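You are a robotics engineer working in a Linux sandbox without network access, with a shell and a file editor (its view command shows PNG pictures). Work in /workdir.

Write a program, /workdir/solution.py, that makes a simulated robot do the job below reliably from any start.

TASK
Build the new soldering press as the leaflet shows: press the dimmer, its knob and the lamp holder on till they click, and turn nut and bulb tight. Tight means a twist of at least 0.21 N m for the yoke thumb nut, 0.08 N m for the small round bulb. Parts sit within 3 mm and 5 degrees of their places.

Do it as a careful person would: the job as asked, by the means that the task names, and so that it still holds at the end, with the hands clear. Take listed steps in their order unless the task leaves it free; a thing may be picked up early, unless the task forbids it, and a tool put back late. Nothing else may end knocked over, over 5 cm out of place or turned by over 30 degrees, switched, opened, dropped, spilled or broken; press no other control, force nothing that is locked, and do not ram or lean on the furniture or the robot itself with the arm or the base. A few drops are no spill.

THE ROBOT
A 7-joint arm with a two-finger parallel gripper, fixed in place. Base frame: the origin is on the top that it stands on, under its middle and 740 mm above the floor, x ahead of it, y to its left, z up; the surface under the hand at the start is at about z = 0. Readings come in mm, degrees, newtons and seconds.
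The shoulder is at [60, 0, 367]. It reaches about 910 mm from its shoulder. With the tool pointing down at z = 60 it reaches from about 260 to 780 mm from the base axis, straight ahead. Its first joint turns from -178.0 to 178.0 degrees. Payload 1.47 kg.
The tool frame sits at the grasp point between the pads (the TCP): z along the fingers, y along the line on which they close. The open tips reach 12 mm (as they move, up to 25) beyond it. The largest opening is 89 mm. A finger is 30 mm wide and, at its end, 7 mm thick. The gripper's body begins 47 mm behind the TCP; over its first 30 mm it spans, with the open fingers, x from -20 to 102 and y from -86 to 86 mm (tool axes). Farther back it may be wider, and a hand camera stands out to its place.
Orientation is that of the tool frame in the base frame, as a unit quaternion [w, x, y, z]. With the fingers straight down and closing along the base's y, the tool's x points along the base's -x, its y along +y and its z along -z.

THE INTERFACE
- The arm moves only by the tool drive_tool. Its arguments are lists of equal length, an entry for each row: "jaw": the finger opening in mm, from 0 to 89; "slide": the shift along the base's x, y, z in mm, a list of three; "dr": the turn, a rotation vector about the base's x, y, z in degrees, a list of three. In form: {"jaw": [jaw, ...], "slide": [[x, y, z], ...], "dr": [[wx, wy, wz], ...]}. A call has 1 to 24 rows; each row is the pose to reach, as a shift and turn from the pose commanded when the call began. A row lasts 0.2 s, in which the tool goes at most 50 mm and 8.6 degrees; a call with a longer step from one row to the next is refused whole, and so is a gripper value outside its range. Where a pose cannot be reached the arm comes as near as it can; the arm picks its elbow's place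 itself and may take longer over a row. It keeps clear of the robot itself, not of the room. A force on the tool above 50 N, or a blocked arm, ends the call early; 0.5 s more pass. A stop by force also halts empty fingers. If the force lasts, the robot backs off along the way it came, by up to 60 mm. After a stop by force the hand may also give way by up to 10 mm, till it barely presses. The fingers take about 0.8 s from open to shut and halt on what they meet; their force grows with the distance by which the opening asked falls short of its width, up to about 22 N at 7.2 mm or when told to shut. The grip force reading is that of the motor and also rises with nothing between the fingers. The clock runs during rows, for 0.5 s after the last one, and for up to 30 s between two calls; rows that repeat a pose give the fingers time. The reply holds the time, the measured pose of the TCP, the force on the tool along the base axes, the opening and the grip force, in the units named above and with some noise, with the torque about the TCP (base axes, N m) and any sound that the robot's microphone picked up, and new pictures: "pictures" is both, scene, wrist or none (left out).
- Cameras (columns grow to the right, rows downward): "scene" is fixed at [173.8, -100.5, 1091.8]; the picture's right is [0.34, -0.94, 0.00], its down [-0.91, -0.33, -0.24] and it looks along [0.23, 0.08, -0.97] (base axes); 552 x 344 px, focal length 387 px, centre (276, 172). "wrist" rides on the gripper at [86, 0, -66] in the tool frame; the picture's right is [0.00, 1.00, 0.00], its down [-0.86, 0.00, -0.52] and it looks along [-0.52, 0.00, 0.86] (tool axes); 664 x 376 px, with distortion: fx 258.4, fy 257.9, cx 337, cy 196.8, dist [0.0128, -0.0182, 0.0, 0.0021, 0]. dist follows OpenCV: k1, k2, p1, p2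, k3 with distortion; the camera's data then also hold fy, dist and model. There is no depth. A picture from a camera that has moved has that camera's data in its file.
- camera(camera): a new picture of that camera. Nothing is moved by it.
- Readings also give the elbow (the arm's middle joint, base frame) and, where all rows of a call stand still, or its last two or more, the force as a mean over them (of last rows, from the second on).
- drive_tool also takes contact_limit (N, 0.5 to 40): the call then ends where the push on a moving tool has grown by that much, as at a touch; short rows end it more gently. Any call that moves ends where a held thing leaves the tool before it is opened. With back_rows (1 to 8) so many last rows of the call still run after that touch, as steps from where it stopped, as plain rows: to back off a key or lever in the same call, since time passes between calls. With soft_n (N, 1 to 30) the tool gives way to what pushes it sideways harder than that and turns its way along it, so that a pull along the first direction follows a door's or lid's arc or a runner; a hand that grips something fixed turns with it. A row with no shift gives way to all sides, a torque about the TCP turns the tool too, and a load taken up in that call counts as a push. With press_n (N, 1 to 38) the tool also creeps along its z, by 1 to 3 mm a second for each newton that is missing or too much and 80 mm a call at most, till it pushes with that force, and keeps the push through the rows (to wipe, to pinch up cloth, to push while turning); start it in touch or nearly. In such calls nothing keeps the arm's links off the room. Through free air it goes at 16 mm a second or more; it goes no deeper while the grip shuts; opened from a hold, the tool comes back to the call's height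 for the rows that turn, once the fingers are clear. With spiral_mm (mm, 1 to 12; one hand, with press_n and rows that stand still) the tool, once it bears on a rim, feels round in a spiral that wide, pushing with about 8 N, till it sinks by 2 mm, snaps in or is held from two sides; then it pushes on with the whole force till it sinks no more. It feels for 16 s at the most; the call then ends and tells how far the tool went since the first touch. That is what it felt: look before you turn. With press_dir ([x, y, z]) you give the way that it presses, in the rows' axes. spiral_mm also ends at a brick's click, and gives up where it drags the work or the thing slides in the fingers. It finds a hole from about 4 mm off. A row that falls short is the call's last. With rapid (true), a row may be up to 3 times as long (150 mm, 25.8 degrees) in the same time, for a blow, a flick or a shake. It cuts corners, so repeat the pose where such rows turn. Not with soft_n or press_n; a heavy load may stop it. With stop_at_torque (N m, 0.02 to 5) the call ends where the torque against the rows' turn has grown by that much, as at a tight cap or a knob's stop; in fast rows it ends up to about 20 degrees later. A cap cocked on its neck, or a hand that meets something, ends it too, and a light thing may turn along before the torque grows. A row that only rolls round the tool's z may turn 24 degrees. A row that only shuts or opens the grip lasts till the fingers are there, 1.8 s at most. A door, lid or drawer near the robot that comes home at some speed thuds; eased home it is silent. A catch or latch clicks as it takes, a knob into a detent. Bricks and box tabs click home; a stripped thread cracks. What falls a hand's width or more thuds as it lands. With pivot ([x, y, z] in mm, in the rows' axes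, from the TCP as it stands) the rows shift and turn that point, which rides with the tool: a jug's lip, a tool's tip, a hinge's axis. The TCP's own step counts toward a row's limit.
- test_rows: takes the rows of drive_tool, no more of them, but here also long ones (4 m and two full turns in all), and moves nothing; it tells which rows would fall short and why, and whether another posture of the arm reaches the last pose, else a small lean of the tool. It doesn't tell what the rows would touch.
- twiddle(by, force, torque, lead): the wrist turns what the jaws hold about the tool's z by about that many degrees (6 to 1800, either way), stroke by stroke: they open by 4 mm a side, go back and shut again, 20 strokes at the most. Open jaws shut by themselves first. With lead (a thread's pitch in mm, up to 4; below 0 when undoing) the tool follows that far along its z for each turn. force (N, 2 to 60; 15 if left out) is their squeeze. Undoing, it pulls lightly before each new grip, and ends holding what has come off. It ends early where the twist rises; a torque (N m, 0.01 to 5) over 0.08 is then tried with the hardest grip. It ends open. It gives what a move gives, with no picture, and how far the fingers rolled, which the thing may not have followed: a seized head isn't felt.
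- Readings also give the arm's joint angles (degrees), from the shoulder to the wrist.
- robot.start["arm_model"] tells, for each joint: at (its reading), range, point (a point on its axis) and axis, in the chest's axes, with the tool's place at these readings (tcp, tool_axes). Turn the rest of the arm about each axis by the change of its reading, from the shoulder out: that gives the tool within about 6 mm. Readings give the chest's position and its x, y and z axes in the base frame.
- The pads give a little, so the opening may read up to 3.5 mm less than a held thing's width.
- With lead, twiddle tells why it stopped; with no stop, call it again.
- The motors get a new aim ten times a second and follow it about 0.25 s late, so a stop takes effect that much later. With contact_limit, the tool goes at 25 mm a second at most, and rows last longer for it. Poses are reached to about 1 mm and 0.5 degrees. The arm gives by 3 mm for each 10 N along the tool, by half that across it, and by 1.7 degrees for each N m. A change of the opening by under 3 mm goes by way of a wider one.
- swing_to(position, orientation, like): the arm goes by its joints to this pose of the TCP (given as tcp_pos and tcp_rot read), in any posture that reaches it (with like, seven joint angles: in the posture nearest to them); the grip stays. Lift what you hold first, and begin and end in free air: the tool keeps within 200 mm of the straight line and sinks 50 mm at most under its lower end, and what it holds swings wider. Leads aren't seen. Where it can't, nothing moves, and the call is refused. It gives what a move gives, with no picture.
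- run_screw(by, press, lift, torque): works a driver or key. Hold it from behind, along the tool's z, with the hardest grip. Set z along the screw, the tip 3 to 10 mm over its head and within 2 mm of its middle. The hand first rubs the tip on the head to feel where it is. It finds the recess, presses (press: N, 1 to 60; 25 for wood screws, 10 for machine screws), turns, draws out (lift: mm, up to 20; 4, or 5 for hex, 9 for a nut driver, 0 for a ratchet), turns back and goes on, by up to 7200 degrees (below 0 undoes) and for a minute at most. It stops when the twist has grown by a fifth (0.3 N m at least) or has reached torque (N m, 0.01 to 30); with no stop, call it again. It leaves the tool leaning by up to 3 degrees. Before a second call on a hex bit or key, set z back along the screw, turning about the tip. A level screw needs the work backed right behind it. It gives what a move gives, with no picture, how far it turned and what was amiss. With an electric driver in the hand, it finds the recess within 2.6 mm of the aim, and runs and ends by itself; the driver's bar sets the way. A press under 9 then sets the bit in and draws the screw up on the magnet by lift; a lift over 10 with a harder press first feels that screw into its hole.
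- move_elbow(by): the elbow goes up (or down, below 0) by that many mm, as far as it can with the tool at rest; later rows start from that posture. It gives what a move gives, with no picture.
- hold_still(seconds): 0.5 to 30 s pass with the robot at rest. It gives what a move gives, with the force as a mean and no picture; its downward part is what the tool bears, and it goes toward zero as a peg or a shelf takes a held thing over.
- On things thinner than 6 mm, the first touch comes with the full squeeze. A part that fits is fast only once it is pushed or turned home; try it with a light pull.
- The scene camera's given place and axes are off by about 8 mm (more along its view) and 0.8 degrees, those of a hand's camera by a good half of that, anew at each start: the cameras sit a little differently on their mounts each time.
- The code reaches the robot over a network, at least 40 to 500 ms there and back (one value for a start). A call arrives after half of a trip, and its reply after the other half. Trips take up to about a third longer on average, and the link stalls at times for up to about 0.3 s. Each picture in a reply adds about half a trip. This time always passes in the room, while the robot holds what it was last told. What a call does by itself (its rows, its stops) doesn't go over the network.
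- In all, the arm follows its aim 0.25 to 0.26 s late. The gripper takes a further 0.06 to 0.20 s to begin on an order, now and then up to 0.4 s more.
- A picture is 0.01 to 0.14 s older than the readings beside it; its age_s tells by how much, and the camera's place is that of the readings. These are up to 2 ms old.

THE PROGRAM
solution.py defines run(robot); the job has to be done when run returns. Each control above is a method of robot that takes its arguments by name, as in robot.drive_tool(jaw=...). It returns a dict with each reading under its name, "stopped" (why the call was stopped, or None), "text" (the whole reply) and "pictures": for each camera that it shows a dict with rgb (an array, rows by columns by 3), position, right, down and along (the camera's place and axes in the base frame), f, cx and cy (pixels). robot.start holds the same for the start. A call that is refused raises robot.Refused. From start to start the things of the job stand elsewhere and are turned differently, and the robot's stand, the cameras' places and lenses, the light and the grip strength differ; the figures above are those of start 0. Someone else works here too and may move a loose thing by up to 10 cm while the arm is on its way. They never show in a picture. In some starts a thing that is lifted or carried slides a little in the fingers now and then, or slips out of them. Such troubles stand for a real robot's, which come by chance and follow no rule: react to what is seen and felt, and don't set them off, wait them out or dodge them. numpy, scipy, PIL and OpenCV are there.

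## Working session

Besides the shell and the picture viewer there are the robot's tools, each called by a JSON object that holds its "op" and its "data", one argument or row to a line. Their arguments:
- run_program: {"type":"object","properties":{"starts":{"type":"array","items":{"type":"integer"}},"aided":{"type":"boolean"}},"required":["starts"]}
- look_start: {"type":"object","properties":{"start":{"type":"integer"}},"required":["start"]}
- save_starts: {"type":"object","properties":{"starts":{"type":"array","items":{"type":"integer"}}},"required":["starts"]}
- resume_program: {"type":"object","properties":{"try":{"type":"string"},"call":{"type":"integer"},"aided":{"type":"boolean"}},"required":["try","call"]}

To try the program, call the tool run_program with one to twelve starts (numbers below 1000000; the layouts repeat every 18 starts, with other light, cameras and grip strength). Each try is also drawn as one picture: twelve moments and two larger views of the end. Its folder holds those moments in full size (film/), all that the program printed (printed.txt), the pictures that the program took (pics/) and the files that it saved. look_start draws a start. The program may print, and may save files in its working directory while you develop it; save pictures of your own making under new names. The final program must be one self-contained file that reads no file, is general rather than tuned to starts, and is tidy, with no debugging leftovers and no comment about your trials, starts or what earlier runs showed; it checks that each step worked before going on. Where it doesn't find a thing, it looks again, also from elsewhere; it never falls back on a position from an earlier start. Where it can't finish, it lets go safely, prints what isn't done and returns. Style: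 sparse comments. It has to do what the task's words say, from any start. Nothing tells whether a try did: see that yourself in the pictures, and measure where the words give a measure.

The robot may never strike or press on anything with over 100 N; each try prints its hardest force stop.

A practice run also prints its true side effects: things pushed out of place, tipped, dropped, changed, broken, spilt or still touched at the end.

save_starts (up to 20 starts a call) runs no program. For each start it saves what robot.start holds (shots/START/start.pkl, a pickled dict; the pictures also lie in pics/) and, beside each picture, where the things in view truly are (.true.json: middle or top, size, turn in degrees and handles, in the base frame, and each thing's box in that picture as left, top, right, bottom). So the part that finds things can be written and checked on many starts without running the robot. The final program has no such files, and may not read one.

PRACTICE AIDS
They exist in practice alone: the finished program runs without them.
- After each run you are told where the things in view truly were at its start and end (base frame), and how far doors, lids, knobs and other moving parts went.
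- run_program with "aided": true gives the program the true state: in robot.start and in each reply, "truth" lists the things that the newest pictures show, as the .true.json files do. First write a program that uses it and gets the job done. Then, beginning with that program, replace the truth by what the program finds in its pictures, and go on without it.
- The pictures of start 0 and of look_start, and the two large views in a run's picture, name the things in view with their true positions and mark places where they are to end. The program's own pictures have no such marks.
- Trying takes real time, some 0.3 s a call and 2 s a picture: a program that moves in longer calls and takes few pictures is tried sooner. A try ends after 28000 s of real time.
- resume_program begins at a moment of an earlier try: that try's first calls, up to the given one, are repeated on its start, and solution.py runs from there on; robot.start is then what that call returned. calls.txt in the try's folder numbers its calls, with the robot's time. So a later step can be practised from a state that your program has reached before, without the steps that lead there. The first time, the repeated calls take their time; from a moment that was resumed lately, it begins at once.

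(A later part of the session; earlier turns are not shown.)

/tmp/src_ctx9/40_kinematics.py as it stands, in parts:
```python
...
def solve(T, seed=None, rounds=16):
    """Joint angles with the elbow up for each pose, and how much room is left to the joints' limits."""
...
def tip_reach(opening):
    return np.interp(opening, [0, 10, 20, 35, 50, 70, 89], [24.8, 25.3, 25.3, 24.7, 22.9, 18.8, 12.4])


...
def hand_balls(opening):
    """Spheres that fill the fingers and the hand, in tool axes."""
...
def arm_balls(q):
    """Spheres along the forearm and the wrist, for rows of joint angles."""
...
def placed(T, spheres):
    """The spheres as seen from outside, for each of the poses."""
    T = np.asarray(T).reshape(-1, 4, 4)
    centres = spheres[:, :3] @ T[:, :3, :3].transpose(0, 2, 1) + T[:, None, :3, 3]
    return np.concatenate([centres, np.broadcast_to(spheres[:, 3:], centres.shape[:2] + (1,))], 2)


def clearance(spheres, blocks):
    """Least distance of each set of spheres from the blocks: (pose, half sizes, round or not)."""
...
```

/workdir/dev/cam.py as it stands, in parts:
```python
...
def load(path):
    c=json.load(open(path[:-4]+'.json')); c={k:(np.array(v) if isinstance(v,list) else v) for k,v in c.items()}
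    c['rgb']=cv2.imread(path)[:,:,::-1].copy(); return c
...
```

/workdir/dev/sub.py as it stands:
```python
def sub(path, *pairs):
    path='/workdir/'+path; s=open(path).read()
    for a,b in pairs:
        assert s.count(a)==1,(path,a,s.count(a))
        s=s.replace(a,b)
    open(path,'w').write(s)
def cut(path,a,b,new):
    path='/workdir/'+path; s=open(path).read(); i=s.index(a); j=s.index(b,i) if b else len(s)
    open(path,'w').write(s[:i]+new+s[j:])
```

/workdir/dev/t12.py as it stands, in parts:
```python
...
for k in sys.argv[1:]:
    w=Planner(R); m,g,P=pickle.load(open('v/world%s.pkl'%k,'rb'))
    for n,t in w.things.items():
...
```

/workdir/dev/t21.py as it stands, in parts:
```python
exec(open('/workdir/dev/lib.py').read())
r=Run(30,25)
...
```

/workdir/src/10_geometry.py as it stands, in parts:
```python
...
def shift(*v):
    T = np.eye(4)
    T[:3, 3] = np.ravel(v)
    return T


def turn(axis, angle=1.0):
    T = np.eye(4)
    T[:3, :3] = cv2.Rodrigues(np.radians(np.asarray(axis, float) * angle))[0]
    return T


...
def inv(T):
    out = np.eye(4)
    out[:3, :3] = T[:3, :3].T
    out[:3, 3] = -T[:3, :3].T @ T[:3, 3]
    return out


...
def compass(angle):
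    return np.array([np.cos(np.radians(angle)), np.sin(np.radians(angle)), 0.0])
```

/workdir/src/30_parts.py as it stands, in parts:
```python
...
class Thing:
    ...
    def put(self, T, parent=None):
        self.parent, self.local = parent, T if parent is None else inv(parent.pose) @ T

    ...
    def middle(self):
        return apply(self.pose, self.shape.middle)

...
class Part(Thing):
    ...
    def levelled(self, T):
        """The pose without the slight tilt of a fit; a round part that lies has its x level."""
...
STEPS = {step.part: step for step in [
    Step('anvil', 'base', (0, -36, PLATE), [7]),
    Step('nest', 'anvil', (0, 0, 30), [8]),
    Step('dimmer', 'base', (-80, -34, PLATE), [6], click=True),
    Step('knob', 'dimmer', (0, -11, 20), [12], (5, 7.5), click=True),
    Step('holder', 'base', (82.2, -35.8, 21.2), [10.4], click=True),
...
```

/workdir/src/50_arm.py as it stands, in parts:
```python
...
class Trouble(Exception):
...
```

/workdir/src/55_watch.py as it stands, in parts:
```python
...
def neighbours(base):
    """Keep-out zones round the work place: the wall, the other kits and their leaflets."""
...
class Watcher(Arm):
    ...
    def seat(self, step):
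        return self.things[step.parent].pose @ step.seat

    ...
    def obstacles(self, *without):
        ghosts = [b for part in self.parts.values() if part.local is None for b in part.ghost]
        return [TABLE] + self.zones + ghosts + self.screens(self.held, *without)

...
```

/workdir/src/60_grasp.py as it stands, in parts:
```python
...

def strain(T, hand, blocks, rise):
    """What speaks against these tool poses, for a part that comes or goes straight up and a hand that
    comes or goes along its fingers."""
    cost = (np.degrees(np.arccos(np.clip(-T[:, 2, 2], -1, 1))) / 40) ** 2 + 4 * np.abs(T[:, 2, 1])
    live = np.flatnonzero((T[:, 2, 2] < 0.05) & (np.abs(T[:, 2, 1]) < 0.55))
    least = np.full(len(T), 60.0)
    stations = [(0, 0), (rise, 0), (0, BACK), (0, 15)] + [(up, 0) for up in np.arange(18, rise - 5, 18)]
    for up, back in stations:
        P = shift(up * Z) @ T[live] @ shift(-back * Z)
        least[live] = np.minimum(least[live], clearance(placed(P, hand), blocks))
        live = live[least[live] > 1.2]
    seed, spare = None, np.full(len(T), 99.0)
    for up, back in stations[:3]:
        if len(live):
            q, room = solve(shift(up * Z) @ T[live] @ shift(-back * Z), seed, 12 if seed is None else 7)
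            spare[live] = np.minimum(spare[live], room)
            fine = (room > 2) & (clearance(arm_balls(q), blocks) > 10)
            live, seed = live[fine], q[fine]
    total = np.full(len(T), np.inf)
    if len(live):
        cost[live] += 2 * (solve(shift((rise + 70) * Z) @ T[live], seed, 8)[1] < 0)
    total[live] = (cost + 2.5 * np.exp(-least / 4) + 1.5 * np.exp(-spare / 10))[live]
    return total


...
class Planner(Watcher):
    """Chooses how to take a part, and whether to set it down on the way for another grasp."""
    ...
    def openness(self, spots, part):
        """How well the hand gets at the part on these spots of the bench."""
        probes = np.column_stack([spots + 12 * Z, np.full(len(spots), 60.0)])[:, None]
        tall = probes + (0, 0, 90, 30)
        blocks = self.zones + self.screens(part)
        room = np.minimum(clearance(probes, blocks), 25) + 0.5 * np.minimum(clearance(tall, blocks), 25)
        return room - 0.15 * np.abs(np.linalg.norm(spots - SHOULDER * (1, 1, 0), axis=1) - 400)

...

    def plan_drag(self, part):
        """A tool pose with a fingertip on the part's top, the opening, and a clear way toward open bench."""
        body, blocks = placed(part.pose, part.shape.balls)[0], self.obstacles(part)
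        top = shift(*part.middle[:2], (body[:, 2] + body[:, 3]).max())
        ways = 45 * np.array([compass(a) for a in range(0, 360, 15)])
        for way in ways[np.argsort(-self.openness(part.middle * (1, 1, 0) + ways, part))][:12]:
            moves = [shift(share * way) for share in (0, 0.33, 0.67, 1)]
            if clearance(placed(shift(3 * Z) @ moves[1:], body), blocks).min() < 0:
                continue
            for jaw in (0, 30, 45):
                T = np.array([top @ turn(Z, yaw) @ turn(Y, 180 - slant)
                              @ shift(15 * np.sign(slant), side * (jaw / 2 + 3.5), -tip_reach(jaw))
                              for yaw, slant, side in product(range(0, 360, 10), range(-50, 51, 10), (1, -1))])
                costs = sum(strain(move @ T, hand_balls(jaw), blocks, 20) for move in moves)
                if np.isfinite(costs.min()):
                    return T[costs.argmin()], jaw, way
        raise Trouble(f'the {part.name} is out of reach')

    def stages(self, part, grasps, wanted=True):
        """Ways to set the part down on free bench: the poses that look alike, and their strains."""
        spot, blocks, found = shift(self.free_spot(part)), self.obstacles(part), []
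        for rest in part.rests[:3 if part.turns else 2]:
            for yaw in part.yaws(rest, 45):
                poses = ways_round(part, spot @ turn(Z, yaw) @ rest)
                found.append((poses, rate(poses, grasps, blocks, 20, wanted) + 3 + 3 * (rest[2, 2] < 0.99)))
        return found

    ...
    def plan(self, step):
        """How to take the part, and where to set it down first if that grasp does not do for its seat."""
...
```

```bash
cd /workdir && cat > /tmp/e.py <<'E'
exec(open('/workdir/dev/sub.py').read())
cut('src/60_grasp.py',"    def plan_drag(","    def stages(",'''    def plan_drag(self, part):
        """A tool pose with a corner of the shut fingertips on the part's top, and a clear way toward open bench."""
        body, blocks = placed(part.pose, part.shape.balls)[0], self.obstacles(part)
        top = shift(*part.middle[:2], (body[:, 2] + body[:, 3]).max())
        T = np.array([top @ turn(Z, yaw) @ turn(Y, 180 - slant) @ turn(Z, roll)
                      for yaw, slant, roll in product(range(0, 360, 10), range(10, 51, 8), range(0, 360, 15))])
        corners = np.column_stack([-np.sign(T[:, 2, :2].round(3)) * (15, 7), np.full(len(T), tip_reach(0))])
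        T[:, :3, 3] -= np.einsum('nij,nj->ni', T[:, :3, :3], corners)
        costs = strain(T, hand_balls(0), blocks, 20, 1)
        T, costs = T[np.isfinite(costs)], costs[np.isfinite(costs)]
        ways = 45 * np.array([compass(a) for a in range(0, 360, 15)])
        for way in ways[np.argsort(-self.openness(part.middle * (1, 1, 0) + ways, part))][:12] if len(T) else []:
            moves = [shift(share * way) for share in (0.33, 0.67, 1)]
            total = costs + sum(strain(move @ T, hand_balls(0), blocks, 20, 1) for move in moves)
            if np.isfinite(total.min()) and clearance(placed(shift(3 * Z) @ moves, body), blocks).min() > 0:
                return T[total.argmin()], way
        raise Trouble(f'the {part.name} is out of reach')

''')
sub('src/60_grasp.py',("def strain(T, hand, blocks, rise):","def strain(T, hand, blocks, rise, skew=0.55):"),("(np.abs(T[:, 2, 1]) < 0.55))\n    least","(np.abs(T[:, 2, 1]) < skew))\n    least"))
E
python /tmp/e.py; cat > dev/t22.py <<'E'
exec(open('dev/lib.py').read())
k,name=5,'nut'
for noise in ((0,0),(1.5,0),(-1.5,1),(0,-2),(-2,-1)):
  w=Planner(FakeRobot); m,g,P=pickle.load(open('v/world%s.pkl'%k,'rb'))
  for n,t in w.things.items():
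    if P[n] is not None: t.put(t.levelled(P[n]) if n in w.parts else P[n])
  for st in list(STEPS.values())[:14]: w.parts[st.part].put(w.seat(st),w.things[st.parent])
  w.zones=neighbours(w.base.pose); p=w.parts[name]; L=inv(w.leaflet.pose); p.pose=shift(*noise,0)@p.pose
  for i in range(4):
    try: t=time.time(); print(w.plan(STEPS['nut'])[1] is None,'planned'); break
    except Trouble as e: print(e)
    try: t=time.time(); T,way=w.plan_drag(p)
    except Trouble as e: print(e); break
    print('%.1fs'%(time.time()-t),L[:3,:3]@way,(L@T)[:3,2],(L@T)[:3,0],solve(T)[1], clearance(placed(T,hand_balls(0)),w.obstacles(p)),clearance(arm_balls(solve(T)[0]),w.obstacles(p)))
    p.pose=shift(way)@p.pose
E
python dev/t22.py
```

```text
no grasp fits the nut
the nut is out of reach
no grasp fits the nut
the nut is out of reach
no grasp fits the nut
the nut is out of reach
no grasp fits the nut
the nut is out of reach
no grasp fits the nut
the nut is out of reach
```

```bash
cd /workdir; ls; wc -l src/*.py; ls runs | tail -20
```

```text
dev
pics
runs
shots
solution.py
src
start0
v
    92 src/10_geometry.py
   202 src/20_shapes.py
   199 src/30_parts.py
   148 src/40_kinematics.py
   211 src/45_fitting.py
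    72 src/47_search.py
   200 src/50_arm.py
   301 src/55_watch.py
   192 src/60_grasp.py
   103 src/65_handle.py
   150 src/68_mount.py
   133 src/69_screw.py
   131 src/70_job.py
  2134 total
026_start8
027_start0
027_start13
027_start16
027_start2
027_start4
027_start7
028_start0
028_start13
028_start16
028_start4
028_start7
028_start8
029_start5
030_start18
030_start20
030_start21
030_start25
030_start28
030_start31
```

```bash
cd /workdir; cat src/60_grasp.py
```

```text
# ---------------------------------------------------------------- choosing grasps

PAD, SLACK, BACK, HOVER = 34.0, 11.0, 45.0, 14.0


def open_and_shut(width):
    """The hand's spheres round a part of this width; all but the fingers' get a margin."""
    spheres = np.vstack([hand_balls(width + SLACK), hand_balls(width)])
    spheres[:, 3] += np.interp(spheres[:, 2], (-60, -10), (4, 0))
    return np.unique(spheres, axis=0)


class Grasps:
    """Tool poses in the part's frame, with the widths that they close on and how poorly they hold."""

    def __init__(self, poses, widths, costs):
        self.poses, self.widths, self.costs = np.array(poses), np.array(widths), np.array(costs)

    @classmethod
    def on(cls, part):
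        found = []
        weight = np.average(part.shape.balls[:, :3], 0, part.shape.balls[:, 3] ** 3)
        for axis, width, centre, half in part.grips:
            across, tip, half = np.cross(Z, axis), tip_reach(width), np.array(half, float)
            face = centre + np.array([(a, a, b) for a, b in product(np.linspace(-1, 1, 11), repeat=2)]) * half
            along = np.eye(3)[half.argmax()] * half.max()
            anchors = centre + np.outer((-0.55, 0, 0.55) if half.max() > 21 else [0], along)
            hand = hand_balls(width + SLACK)
            hand = np.vstack([hand - (0, 0, back, 0) for back in (0, 15, 30)])
            for pitch, side in product(range(-170, 181, 10), (1, -1) if part.turns == 1 else [1]):
                z = np.sin(np.radians(pitch)) * across - np.cos(np.radians(pitch)) * Z
                for anchor, bite in product(anchors, (-6, -2, 1, 4, 8, 13, 19)):
                    G = frame(np.cross(side * axis, z), side * axis, z, anchor - z * (tip - bite))
                    p = apply(inv(G), face)
                    p = p[(np.abs(p[:, 0]) < 15) & (p[:, 2] < tip) & (p[:, 2] > tip - PAD)]
                    if len(p) > 10 and tip - p[:, 2].min() > 6:
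                        lever = np.linalg.norm(np.cross(apply(G, p.mean(0)) - weight, Z))
                        cost = (8 / (np.linalg.norm(p[:, ::2].std(0)) + 2) + max(0, 13 - tip + p[:, 2].min()) / 4
                                + abs(p[:, 0].mean()) / 8 + lever / 25)
                        if clearance(placed(G, hand), part.shape.blocks)[0] > 2.5:
                            found.append((G, width, cost))
        return cls(*zip(*found))


def strain(T, hand, blocks, rise, skew=0.55):
    """What speaks against these tool poses, for a part that comes or goes straight up and a hand that
    comes or goes along its fingers."""
    cost = (np.degrees(np.arccos(np.clip(-T[:, 2, 2], -1, 1))) / 40) ** 2 + 4 * np.abs(T[:, 2, 1])
    live = np.flatnonzero((T[:, 2, 2] < 0.05) & (np.abs(T[:, 2, 1]) < skew))
    least = np.full(len(T), 60.0)
    stations = [(0, 0), (rise, 0), (0, BACK), (0, 15)] + [(up, 0) for up in np.arange(18, rise - 5, 18)]
    for up, back in stations:
        P = shift(up * Z) @ T[live] @ shift(-back * Z)
        least[live] = np.minimum(least[live], clearance(placed(P, hand), blocks))
        live = live[least[live] > 1.2]
    seed, spare = None, np.full(len(T), 99.0)
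    for up, back in stations[:3]:
        if len(live):
            q, room = solve(shift(up * Z) @ T[live] @ shift(-back * Z), seed, 12 if seed is None else 7)
            spare[live] = np.minimum(spare[live], room)
            fine = (room > 2) & (clearance(arm_balls(q), blocks) > 10)
            live, seed = live[fine], q[fine]
    total = np.full(len(T), np.inf)
    if len(live):
        cost[live] += 2 * (solve(shift((rise + 70) * Z) @ T[live], seed, 8)[1] < 0)
    total[live] = (cost + 2.5 * np.exp(-least / 4) + 1.5 * np.exp(-spare / 10))[live]
    return total


def rate(poses, grasps, blocks, rise, wanted=True):
    """The strain for each pose of the part with each grasp."""
    costs = np.full((len(poses), len(grasps.poses)), np.inf)
    for width in np.unique(grasps.widths):
        some = np.flatnonzero((grasps.widths == width) & wanted)
        T = (np.array(poses)[:, None] @ grasps.poses[some]).reshape(-1, 4, 4)
        costs[:, some] = strain(T, open_and_shut(width), blocks, rise).reshape(len(poses), -1)
    return costs


def ways_round(part, T):
    """The poses that look the same as this one; a round part that lies is taken from its sides only."""
    poses = T @ part.spins
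    return poses if part.turns else poses[np.abs(poses[:, 2, 0]) < 0.55]


Hold = namedtuple('Hold', 'pose grasp width')


class Planner(Watcher):
    """Chooses how to take a part, and whether to set it down on the way for another grasp."""

    def __init__(self, robot):
        super().__init__(robot)
        self.grasps = {}
        self.tried = []

    def grasps_on(self, part):
        if part.shape not in self.grasps:
            self.grasps[part.shape] = Grasps.on(part)
        return self.grasps[part.shape]

    def lift(self, part):
        """How far the part has to go straight up to come free."""
        return max(20, self.sunk(part, part.pose) + 10)

    def rate_seat(self, step, grasps, wanted=True, margin=0.0):
        """For each grasp the least strain at the seat, and the part's pose when it is let go."""
        part, seat = self.parts[step.part], self.seat(step)
        blocks = moved(np.eye(4), self.obstacles(part), margin)
        best, where = np.full(len(grasps.poses), np.inf), np.zeros((len(grasps.poses), 4, 4))
        entry = seat @ shift(step.rims[0] * Z)
        eyes = ((shift(HOVER * Z) @ entry @ part.spins)[:, None] @ grasps.poses @ CAMERA)[..., :3, 3]
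        blind = hidden(eyes.reshape(-1, 3), entry[:3, 3] + Z, moved(np.eye(4), self.base.blocks[-2:-1], 5))
        blind = 1.5 * blind.reshape(eyes.shape[:2])
        for drop in (0, 15, 30, 50, 75, 110) if step.slides else [0]:
            poses = seat @ shift(drop * Z) @ part.spins
            costs = rate(poses, grasps, blocks, step.rims[0] - drop + HOVER, wanted & (best > drop / 8 + 1.5))
            costs += drop / 8 + blind
            better = costs.min(0) < best
            best[better], where[better] = costs.min(0)[better], poses[costs.argmin(0)[better]]
        return best, where

    def openness(self, spots, part):
        """How well the hand gets at the part on these spots of the bench."""
        probes = np.column_stack([spots + 12 * Z, np.full(len(spots), 60.0)])[:, None]
        tall = probes + (0, 0, 90, 30)
        blocks = self.zones + self.screens(part)
        room = np.minimum(clearance(probes, blocks), 25) + 0.5 * np.minimum(clearance(tall, blocks), 25)
        return room - 0.15 * np.abs(np.linalg.norm(spots - SHOULDER * (1, 1, 0), axis=1) - 400)

    def free_spot(self, part):
        grid = np.array([(x, y, 0) for x in range(-300, 301, 15) for y in range(-300, 216, 15)], float)
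        spots, seam = apply(self.base.pose, grid), np.abs(grid[:, 1] + 110) < 30
        return spots[(self.openness(spots, part) - 10 * seam).argmax()]

    def plan_drag(self, part):
        """A tool pose with a corner of the shut fingertips on the part's top, and a clear way toward open bench."""
        body, blocks = placed(part.pose, part.shape.balls)[0], self.obstacles(part)
        top = shift(*part.middle[:2], (body[:, 2] + body[:, 3]).max())
        T = np.array([top @ turn(Z, yaw) @ turn(Y, 180 - slant) @ turn(Z, roll)
                      for yaw, slant, roll in product(range(0, 360, 10), range(10, 51, 8), range(0, 360, 15))])
        corners = np.column_stack([-np.sign(T[:, 2, :2].round(3)) * (15, 7), np.full(len(T), tip_reach(0))])
        T[:, :3, 3] -= np.einsum('nij,nj->ni', T[:, :3, :3], corners)
        costs = strain(T, hand_balls(0), blocks, 20, 1)
        T, costs = T[np.isfinite(costs)], costs[np.isfinite(costs)]
        ways = 45 * np.array([compass(a) for a in range(0, 360, 15)])
        for way in ways[np.argsort(-self.openness(part.middle * (1, 1, 0) + ways, part))][:12] if len(T) else []:
            moves = [shift(share * way) for share in (0.33, 0.67, 1)]
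            total = costs + sum(strain(move @ T, hand_balls(0), blocks, 20, 1) for move in moves)
            if np.isfinite(total.min()) and clearance(placed(shift(3 * Z) @ moves, body), blocks).min() > 0:
                return T[total.argmin()], way
        raise Trouble(f'the {part.name} is out of reach')

    def stages(self, part, grasps, wanted=True):
        """Ways to set the part down on free bench: the poses that look alike, and their strains."""
        spot, blocks, found = shift(self.free_spot(part)), self.obstacles(part), []
        for rest in part.rests[:3 if part.turns else 2]:
            for yaw in part.yaws(rest, 45):
                poses = ways_round(part, spot @ turn(Z, yaw) @ rest)
                found.append((poses, rate(poses, grasps, blocks, 20, wanted) + 3 + 3 * (rest[2, 2] < 0.99)))
        return found

    def staleness(self, T):
        """A cost for tool poses like those that were tried before, since a part is taken again after a failure."""
        weights = np.array([2, 2, 2, 1 / 12])
        return sum(2 * np.exp(-(((T - old) * weights) ** 2).sum((-2, -1))) for old in self.tried)

    def plan(self, step):
        """How to take the part, and where to set it down first if that grasp does not do for its seat."""
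        part = self.parts[step.part]
        grasps, poses = self.grasps_on(part), ways_round(part, part.pose)
        slant = np.degrees(np.arccos(np.clip(-grasps.poses[:, 2, 2], -1, 1)))
        for most in (15, 65, 181):
            taking = rate(poses, grasps, self.obstacles(part), self.lift(part), slant < most) + grasps.costs
            taking += self.staleness(poses[:, None] @ grasps.poses)
            ahead = self.rate_seat(step, grasps, np.isfinite(taking.min(0)))[0]
            if (taking + ahead).min() < 4 + most / 16:
                break
        stage = [None] * len(ahead)
        if (taking + ahead).min() > 11:
            ahead, stages = self.rate_seat(step, grasps)[0], self.stages(part, grasps)
            for _ in range(2):
                rest_costs = [(costs + grasps.costs + ahead).min() for _, costs in stages]
                for (places, costs), onward in zip(stages, rest_costs):
                    for g in np.flatnonzero(costs.min(0) + onward < ahead):
                        ahead[g], stage[g] = costs[:, g].min() + onward, places[costs[:, g].argmin()]
        k, g = np.unravel_index((taking + ahead).argmin(), taking.shape)
        if not np.isfinite(taking[k, g] + ahead[g]):
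            raise Trouble(f'no grasp fits the {part.name}')
        note('plan', part.name, 'slant %.0f hold %.1f take %.1f ahead %.1f' % (slant[g], grasps.costs[g], taking[k, g] - grasps.costs[g], ahead[g]), 'stage' if stage[g] is not None else '', grasps.poses[g][:3, 3])
        self.tried.append(poses[k] @ grasps.poses[g])
        return Hold(poses[k], grasps.poses[g], grasps.widths[g]), stage[g]
```

```bash
cd /workdir; cat src/65_handle.py
```

```text
# ---------------------------------------------------------------- taking and letting go

def centred(H, grasp):
    """The part's pose in the tool's frame, once the fingers have pushed it to their middle."""
    at = apply(H @ grasp, 15 * Z)
    return shift(0, -at[1], 0) @ about(at, swing_onto(H[:3, :3] @ grasp[:3, 1], Y)) @ H


class Handler(Planner):
    def reach(self, part, views, hold):
        """Brings the open fingers round the part, after a last look at it."""
        T, grasp, self.width = hold
        self.set_jaw(hold.width + SLACK)
        self.go(T @ grasp @ shift(-BACK * Z))
        view = self.snap()
        near, both = (self.judge(part, T, some, (2, 2, 1, 1, 1, 3), FINE[1:]) for some in ([view], views + [view]))
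        note('before', part.name, 'score %.2f support %.2f n %d' % (near.score, near.support, near.count), gap(near.pose, T), gap(both.pose, T))
        if near.score < 0.45 and near.count > 25:
            raise Trouble(f'the {part.name} is no longer there')
        part.pose = T = part.levelled(both.pose) if T[2, 2] > 0.995 else both.pose
        self.straight(T @ grasp @ shift(-(BACK - 5) * Z))
        if not self.touch(T @ grasp, 6):
            self.back_off()
            raise Trouble(f'the fingers met something at the {part.name}')
        self.settle(T @ grasp, 0.6)

    def shut(self, part):
        self.set_jaw(0)
        note('closed', self.opening, self.width, self.reading['grasp_force'], self.force)
        if not self.width - 5 < self.opening < self.width + 2.5:
            self.width = max(self.width, self.opening)
            self.let_go()
            raise Trouble(f'the {part.name} is not between the fingers')

    def take(self, part, views, hold):
        self.reach(part, views, hold)
        self.shut(part)
        lift = self.lift(part)
        self.held, self.grasp = part, inv(centred(inv(self.tool) @ part.pose, hold.grasp))
        self.check_grasp(self.snap(), slides=False)
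        top = self.aim[2, 3] + lift
        for _ in range(3):
            if self.touch(shift((top - self.aim[2, 3]) * Z) @ self.aim, 12):
                return
        self.let_go()
        raise Trouble(f'the {part.name} does not come free')

    def check_grasp(self, view, slides=True):
        """Fits the held part to a picture, also for the case that it has slid down or turned between the pads."""
        part, tool = self.held, view.tool
        start, pad, y = tool @ inv(self.grasp), apply(tool, 15 * Z), tool[:3, 1]
        down = unit(y * y[2] - Z)

        def fitted(falls, angles, play):
            fits = [fit(part.shape, shift(fall * down) @ about(pad, turn(y, angle)) @ start, [view],
                        (0.25, 0.15, play[0], 0.1, play[1], 0.2), self.screens(part),
                        frame(np.cross(y, down), y, down), pad, FINE) for fall, angle in product(falls, angles)]
            for found in fits:
                found.score = found.support / part.shape.cover - np.dot(gap(found.pose, start), (0.006, 0.006))
            return max(fits, key=lambda found: found.score)

        best = steady = fitted([0], [0], (0.25, 0.25))
        if slides:
            fallen = fitted((0, 3, 6, 9, 13), [0], (1.5, 0.3))
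            turned = fitted((0, 3, 6, 9, 13), (-12, -6, 0, 6, 12), (1.5, 1.5))
            best = max((steady, fallen), key=lambda found: found.score)
            note('in hand', part.name, 'n %d' % steady.count, *[x for f in (steady, fallen, turned) for d in [inv(tool) @ f.pose @ inv(start) @ tool] for x in ('%.2f' % f.score, apply(d, 15 * Z) - 15 * Z, rotvec(d)[1])], 'TURNED' * int(turned.score > max(1.2 * best.score + 0.04, 0.3)))
            if turned.score > max(1.2 * best.score + 0.04, 0.3):
                best = turned
        note('held', part.name, '%.2f' % best.score, apply(inv(tool) @ best.pose @ inv(start) @ tool, 15 * Z) - 15 * Z)
        self.grasp = inv(best.pose) @ tool
        part.put(best.pose)

    def back_off(self):
        self.straight(self.aim @ shift(-BACK * Z), 10)

    def let_go(self):
        if self.held:
            self.held.put(self.tool @ inv(self.grasp))
        self.held = None
        self.set_jaw(self.width + SLACK)
        self.back_off()

    def set_down(self, place):
        self.go(shift(20 * Z) @ place @ self.grasp)
        self.check_grasp(self.snap())
        self.straight(shift(10 * Z) @ place @ self.grasp)
        self.touch(shift(-6 * Z) @ place @ self.grasp, 3, 1.5)
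        self.let_go()

    def put_aside(self):
        """Sets the held part down on free bench, as it is held if none of its steady poses can be reached."""
        part = self.held
        stages = self.stages(part, Grasps([self.grasp], [self.width], [0]))
        poses, costs = min(stages, key=lambda stage: stage[1].min())
        if np.isfinite(costs.min()):
            return self.set_down(poses[costs.argmin()])
        T = self.tool.copy()
        T[:3, 3] = self.free_spot(part)
        lowest = placed(T, self.hand())[0]
        self.go(shift((20 - (lowest[:, 2] - lowest[:, 3]).min()) * Z) @ T)
        self.touch(shift(-30 * Z) @ self.aim, 3, 1.5)
        self.let_go()
```

```bash
cd /workdir; cat src/68_mount.py
```

```text
# ---------------------------------------------------------------- mounting

def stairs(top, bottom, rims):
    """Heights on the way down, close together where something may be met."""
    heights = []
    while top > bottom or not heights:
        top = max(bottom, top - (1.3 if any(-3 < top - rim < 7.5 for rim in rims) else 3.5))
        heights.append(top)
    return heights


class Guess:
    """Where a hole may be, given the spots at which it was not. The fingers centre a part along their closing line."""
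    GRID = np.stack(np.meshgrid(*[np.linspace(-10, 10, 57)] * 2), -1)

    def __init__(self, closing, play):
        self.odds = (1 + ((self.GRID ** 2).sum(-1) + (self.GRID @ closing) ** 2) / 8) ** -2.2
        self.play = play

    def next_after(self, missed):
        self.odds *= 1 - 0.9 * np.exp(-np.linalg.norm(self.GRID - np.divide(missed, self.play), axis=-1) ** 4)
        return self.play * self.GRID.reshape(-1, 2)[cv2.GaussianBlur(self.odds, (0, 0), 2).argmax()]


class Fitter(Handler):
    def over_seat(self, step):
        return (inv(self.seat(step)) @ self.tool @ inv(self.grasp))[:3, 3]

    def hover(self, step):
        """Brings the held part over its seat and lines it up; gives the heights between which to let it go."""
        part, parent = self.held, self.things[step.parent]
        for _ in range(4):
            for margin in (0, -2):
                cost, where = self.rate_seat(step, Grasps([self.grasp], [self.width], [0]), margin=margin)
                if np.isfinite(cost[0]):
                    break
            else:
                raise Trouble(f'the {part.name} cannot be seated with this grasp')
            spin = inv(self.seat(step)) @ where[0]
            drop, spin[2, 3] = spin[2, 3], step.rims[0]
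            planned = self.seat(step) @ spin @ self.grasp
            self.go(shift(HOVER * Z) @ planned)
            view = self.snap()
            if not self.refit(self.base, [view]):
                self.find_again(self.base)
                continue
            self.check_grasp(view)
            if parent is not self.base:
                self.refit(parent, [view])
            goal = self.seat(step) @ spin @ self.grasp
            if np.all(np.array(gap(goal, planned)) < (4, 3)):
                goal = shift(6 * Z) @ goal
                self.rows(line(self.aim, goal, 5, 2) + [goal])
                self.settle(goal, 0.45, inv(self.grasp)[:3, 3])
                return drop + step.release
        raise Trouble(f'the {part.name} could not be lined up')

    def lower(self, step, goal, enough, tries):
        """Feels the held part down to a height over its seat; on a rim it tries spot after spot."""
        axes = self.seat(step)[:3, :3]
        inside = max(step.rims[-1] - 8, step.rims[-1] / 2)
        level, wanted, blocked, guess = np.inf, np.zeros(2), 0, None
        for _ in range(tries):
            top = self.over_seat(step)[2]
            heights = stairs(top, goal or -5, step.rims + [0])
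            arrived = self.rows([shift((h - top) * axes[:, 2]) @ self.aim for h in heights],
                                contact_limit=7 if top < inside else 3.5)
            *spot, height = self.over_seat(step)
            note('  at', np.array(spot + [height]), 'F', self.force, '' if arrived else 'touch')
            if arrived or height < enough:
                return True
            if height < level - 3:
                blocked, guess = 0, Guess((self.tool[:3, 1] @ axes)[:2], step.play)
            level, blocked = height, blocked + 1
            if height < inside and blocked > 3:
                return True
            if height < inside or (blocked == 1 and min(abs(height - rim) for rim in step.rims) > 4):
                self.rows([shift(self.tool[:3, 3] - self.aim[:3, 3] + Z) @ self.aim])
                wanted = np.array(spot)
                continue
            last, wanted = wanted, guess.next_after(spot)
            lifted = shift(3 * axes[:, 2]) @ self.aim
            self.rows([lifted, lifted, shift(axes[:, :2] @ (wanted - (last + spot) / 2)) @ lifted])
        return False

    def insert(self, step):
        for tries in (16, 45, 70):
            if self.lower(step, *self.hover(step), tries):
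                return
            self.raise_by(step.rims[0] + HOVER - self.over_seat(step)[2], step=5)
        raise Trouble(f'the {step.part} does not go in')

    def press(self, snaps):
        """Pushes down, harder bit by bit, till a snap is heard."""
        for force in (3, 5, 7, 9, 12):
            if self.snaps > snaps:
                break
            eased = shift(0.15 * self.force * (1, 1, 0)) @ self.aim
            self.rows([eased] * 7, press_n=force, press_dir=[0, 0, -1])
            note('press', force, self.force, 'snaps', self.snaps, 'pops', self.pops)

    def press_knob(self):
        """Presses with the shut fingertips: a grip on the knob would lever the dimmer off."""
        knob = self.parts['knob']
        grasp = frame(Y, X, -Z, (knob.shape.bounds[1, 2] + tip_reach(0)) * Z)
        poses = self.seat(STEPS['knob']) @ knob.spins
        costs = rate(poses, Grasps([grasp], [0], [0]), self.obstacles(knob), 10)[:, 0]
        if not np.isfinite(costs.min()):
            raise Trouble('the knob is out of reach')
        T = poses[np.argmin(costs + [gap(pose @ grasp, self.tool)[1] / 90 for pose in poses])] @ grasp
        snaps = self.snaps
        self.set_jaw(0)
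        self.go(shift(25 * Z) @ T)
        self.straight(shift(8 * Z) @ T)
        if not self.touch(shift(-4 * Z) @ T, 2, 1.3):
            note('tips at', self.tool[:3, 3] - T[:3, 3], self.force)
            self.press(snaps)
        self.back_off()
        self.set_jaw(40)

    def press_again(self, part):
        if part.name == 'knob':
            return self.press_knob()
        grasps, poses = self.grasps_on(part), ways_round(part, part.pose)
        riders = [b for rider in self.parts.values() if rider.parent is part for b in rider.blocks]
        for margin in (6, 3, 0):
            blocks = self.obstacles(part) + moved(np.eye(4), riders, margin)
            costs = rate(shift(-2 * Z) @ poses, grasps, blocks, 4) + grasps.costs
            if np.isfinite(costs.min()):
                break
        else:
            raise Trouble(f'no grasp fits the {part.name}')
        k, g = np.unravel_index(costs.argmin(), costs.shape)
        note('press again', part.name, 'margin', margin, 'slant %.0f' % angle_between(grasps.poses[g][:3, 2], -Z))
        self.reach(part, [], Hold(poses[k], grasps.poses[g], grasps.widths[g]))
        snaps = self.snaps
        self.shut(part)
        self.press(snaps)
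        self.let_go()

    def secure(self):
        """Presses the mounted snap-on parts, the nearest first, until all have clicked and none has come off."""
        parts = [self.parts[name] for name, step in STEPS.items() if step.click and self.parts[name].parent]
        parts = sorted(parts, key=lambda part: gap((part.parent if part.parent in parts else part).pose, self.tool)[0])
        for part in parts * 3:
            if self.snaps - self.pops < len(parts):
                self.press_again(part)
        if self.snaps - self.pops < len(parts):
            raise Trouble('a snap-on part does not click')
```

```bash
cd /workdir; cat src/69_screw.py src/70_job.py
```

```text
# ---------------------------------------------------------------- screwing

WRIST = np.eye(7)[6]
JAW_STEP, NIP = 1.3, 10


class Spindle:
    """The tool's poses along a thread, by the angle of the wrist. The wrist is free from first to last."""

    def __init__(self, pose, joints, free, pitch):
        self.pose, self.joints, self.pitch = pose, joints, pitch
        self.first, self.last = max(np.split(free, np.flatnonzero(np.diff(free) > 5) + 1), key=len)[[0, -1]]
        self.middle = (self.first + self.last) / 2
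        self.bias = np.zeros(3)

    def at(self, angle, rise=0.0):
        rise -= (angle - self.middle) * self.pitch / 360
        return shift(rise * Z) @ self.pose @ turn(Z, angle), self.joints + angle * WRIST


class Turner(Fitter):
    def spindle(self, step):
        """Finds the thread's axis. Pictures at opposite rolls cancel the errors of the camera's mount."""
        part = self.parts[step.part]
        _, self.width, centre, half = part.grips[0]
        T = frame(Y, X, -Z, apply(self.seat(step), (centre[2] - (half[2] or 8) + tip_reach(self.width)) * Z))
        T = T @ turn(Z, -first_guess(T[None])[0, 6])
        angles = np.arange(-165, 166, 5)
        poses = np.array([T @ turn(Z, a) for a in angles])
        room = np.min([clearance(placed(shift(up * Z) @ poses, open_and_shut(self.width)), self.obstacles(part))
                       for up in (0, BACK / 2, BACK)], 0)
        free = angles[room > 2.5]
        pairs = [(a, a + 180) for a in free if a + 180 in free]
        if not pairs:
            raise Trouble(f'there is no room to turn the {step.part}')
        spindle, spots = Spindle(T, solve(T)[0][0], free, step.thread.pitch), []
        self.set_jaw(self.width + SLACK)
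        for angle in sorted(pairs[len(pairs) // 2], key=lambda a: abs(a - self.joints[6])):
            self.go(*spindle.at(angle, BACK))
            if not self.refit(self.base, [self.snap()]):
                raise Trouble('the base has moved')
            spots.append(apply(self.base.pose, STEPS.get(step.parent, step).seat[:3, 3]))
        spindle.pose[:2, 3] = np.mean(spots, 0)[:2]
        note('spindle', spindle.first, spindle.last, spots[0] - spots[1])
        return spindle

    @contextmanager
    def straddling(self, spindle, angle):
        """The open fingers are round the threaded part at the start, and clear of it afterwards."""
        self.go(*spindle.at(angle, BACK))
        try:
            if not self.touch(spindle.at(angle)[0], 4):
                raise Trouble('the fingers met something at the thread')
            yield
        finally:
            self.let_go()

    def roll(self, spindle, angle):
        """Turns by the wrist joint alone, which wobbles least."""
        T, joints = spindle.at(angle)
        self.swing(shift(spindle.bias) @ T, joints)

    def land(self, spindle, angle):
        """Rolls the open hand to this angle, again if it comes to rest off the axis."""
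        self.set_jaw(self.width + SLACK)
        for k in range(10):
            self.roll(spindle, angle + k % 2 * 2)
            miss = (spindle.pose - self.tool)[:3, 3] * (1, 1, 0)
            if np.all(np.abs(miss @ self.tool[:3, :2]) < (0.6, 0.25)):
                break
            spindle.bias = np.clip(spindle.bias + 0.5 * miss, -1.2, 1.2)
        note('landed', k + 1, miss @ self.tool[:3, :3], spindle.bias)

    def feel(self, spindle):
        """The pinched part pulls the hand onto its axis along the closing line."""
        y = self.tool[:3, 1]
        pull = y @ (self.tool - spindle.pose)[:3, 3] + y @ self.force / 8
        spindle.pose[:3, 3] += 0.5 * y * np.clip(pull, -1, 1)
        note('  felt', 'j7 %.0f pull %.2f' % (self.joints[6], pull), 'F', self.force @ self.tool[:3, :3], 'grip', self.reading['grasp_force'], 'M %.2f' % self.reading['ft_torque'][2])

    def pinch(self, force):
        for steps in np.arange(np.ceil(force / 3), 6):
            self.rows([self.aim] * 3, self.width - JAW_STEP * steps)
            if self.reading['grasp_force'] > force:
                return
        raise Trouble('there is nothing between the fingers')

    def stroke(self, spindle, force):
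        """Pinches and turns step by step, till the wrist's run ends or a pop is heard; yields each step's twist."""
        pops = self.pops
        self.land(spindle, spindle.first)
        self.pinch(force)
        for angle in np.arange(spindle.first + NIP, spindle.last + 1, NIP):
            if self.pops == pops:
                self.feel(spindle)
                self.roll(spindle, angle)
            if self.pops > pops:
                return
            yield self.reading['ft_torque'][2]

    def screw_bulb(self, step):
        """A slight push on the bulb unclips the holder, so it is run down with a light grip.

        The firmer grip for the last steps still slips before the twist does harm.
        """
        height = (inv(self.seat(step)) @ self.parts['bulb'].pose)[2, 3]
        left, strokes = min(height, 7) * 360 / step.thread.pitch, 0
        while strokes < 25:
            self.secure()
            spindle, pops = self.spindle(step), self.pops
            with self.straddling(spindle, spindle.first):
                while self.pops == pops and strokes < 25:
                    strokes, twists, running = strokes + 1, [0, 0], left > 0
                    for twist in self.stroke(spindle, 1.2 if running else 6):
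                        left -= NIP
                        twists.append(twist)
                        if min(twists[-3:]) > step.thread.torque:
                            return
                        if running and left <= 0:
                            break
        raise Trouble('the bulb does not come tight')

    def screw_nut(self, step):
        pitch, torque = step.thread
        spindle = self.spindle(step)
        with self.straddling(spindle, spindle.middle):
            for _ in range(6):
                stop = self.call('twiddle', by=1800, force=15, torque=torque, lead=pitch)['stopped']
                self.resume()
                if stop:
                    break
        if 'rose to the torque' not in (stop or ''):
            raise Trouble(f'the nut does not come tight: {stop}')
# ---------------------------------------------------------------- the job

class Builder(Turner):
    def __init__(self, robot):
        super().__init__(robot)
        self.done = set()

    def accept(self, step, T, screwed):
        """Keeps the part with what carries it, if this pose is its seat or, till it is screwed down, its thread."""
        part, seat = self.parts[step.part], self.seat(step)
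        x, y, height = (inv(seat) @ T)[:3, 3]
        angle = min(gap(T, place)[1] for place in seat @ part.spins) if part.turns else angle_between(T[:3, 2], Z)
        aside, above, askew = (4.5, 13, 10) if step.thread and not screwed else (2.8, 2.8, 4.5)
        fine = np.hypot(x, y) < aside and -2.8 < height < above and angle < askew
        if fine:
            part.put(part.levelled(T), self.things[step.parent])
        return fine

    def in_seat(self, step, views, screwed):
        part, seat = self.parts[step.part], self.seat(step)
        place = min(seat @ part.spins, key=lambda T: gap(T, part.pose)[1])
        rests = [0] + step.rims[-1:] + ([4, 8] if step.thread else [])
        best = max((self.judge(part, place @ shift(h * Z), views, (1, 1, 2, 1.5, 1.5, 2)) for h in rests),
                   key=lambda found: found.score)
        note('seated?', part.name, 'score %.2f support %.2f n %d' % (best.score, best.support, best.count), (inv(seat) @ best.pose)[:3, 3], 'tilt %.1f' % angle_between(best.pose[:3, 2], Z))
        return best.score > FOUND and self.accept(step, best.pose, screwed)

    def confirm(self, step, views, screwed=True):
        """Looks from several sides whether the part is in its seat."""
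        part = self.parts[step.part]
        size = np.diff(part.shape.bounds, axis=0)[0]
        middle = apply(self.seat(step), part.shape.middle)
        for lean in (45, 35, 55):
            views = views + self.look(middle, 150 + 0.7 * size.max(), lean, views, part, size.min() / 2)
            if len(views) > 1 and self.in_seat(step, views[-2:], screwed):
                return True
        return False

    def mount(self, step):
        """Takes the part to its seat, by way of the bench if it needs another grasp."""
        part = self.parts[step.part]
        for _ in range(4):
            views = self.locate(part)
            if self.accept(step, part.pose, screwed=False):
                return
            hold, stage = self.plan(step)
            self.take(part, views, hold)
            if stage is None:
                break
            self.set_down(stage)
        else:
            raise Trouble(f'the {part.name} could not be taken the right way round')
        snaps = self.snaps
        self.insert(step)
        if step.click and step.part != 'knob':
            self.press(snaps)
        self.let_go()
        if step.part == 'knob':
            self.press_knob()
        if not self.confirm(step, [self.snap()], screwed=False):
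            raise Trouble(f'the {part.name} is not in its seat')

    def assemble(self, step):
        if self.held:
            self.put_aside()
        self.secure()
        self.mount(step)
        self.secure()
        if step.thread:
            (self.screw_bulb if step.part == 'bulb' else self.screw_nut)(step)
            if not self.confirm(step, [self.snap()]):
                raise Trouble(f'the {step.part} is not screwed home')
        self.done.add(step.part)

    def review(self):
        """Looks whether the base is in place, and the mounted parts that nothing else holds down."""
        views = []
        for _ in range(3):
            views += self.look(apply(self.base.pose, (0, -10, 80)), 330, 40, views, self.base)
        if not self.refit(self.base, views):
            self.find_again(self.base)
        for name, step in reversed(STEPS.items()):
            part, screwed = self.parts[name], name in self.done
            covered = any(rider.parent is part for rider in self.parts.values())
            if part.parent is self.things[step.parent] and not covered and not step.slides:
                if not self.in_seat(step, views, screwed) and not self.confirm(step, [], screwed):
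                    part.put(part.pose)
                    self.done.discard(name)

    def recover(self, trouble):
        self.resume()
        if self.held:
            self.put_aside()
        if isinstance(trouble, Dropped):
            self.set_jaw(self.width + SLACK)
            self.touch(self.aim @ shift(-BACK * Z), 8)
        self.review()

    def build(self):
        setbacks = dict.fromkeys(STEPS, 0)
        while len(self.done) < len(STEPS):
            step = next(step for name, step in STEPS.items() if name not in self.done)
            checkpoint(self, step.part)
            try:
                self.assemble(step)
                if len(self.done) == len(STEPS):
                    self.review()
            except Trouble as trouble:
                print(f'{step.part}: {trouble}')
                setbacks[step.part] += 1
                if setbacks[step.part] > 5:
                    return
                with suppress(Trouble):
                    self.recover(trouble)

    def leave(self):
        if self.held:
            self.put_aside()
        self.look(apply(self.base.pose, (0, -60, 100)), 420, 20, subject=self.base)


def run(robot):
    builder = Builder(robot)
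    try:
        restore(builder) or builder.survey()
        builder.build()
        builder.leave()
    except Trouble as trouble:
        print(trouble)
    missing = [name for name in STEPS if name not in builder.done]
    print('Not done: ' + ', '.join(missing) if missing else 'The press is built.')
```

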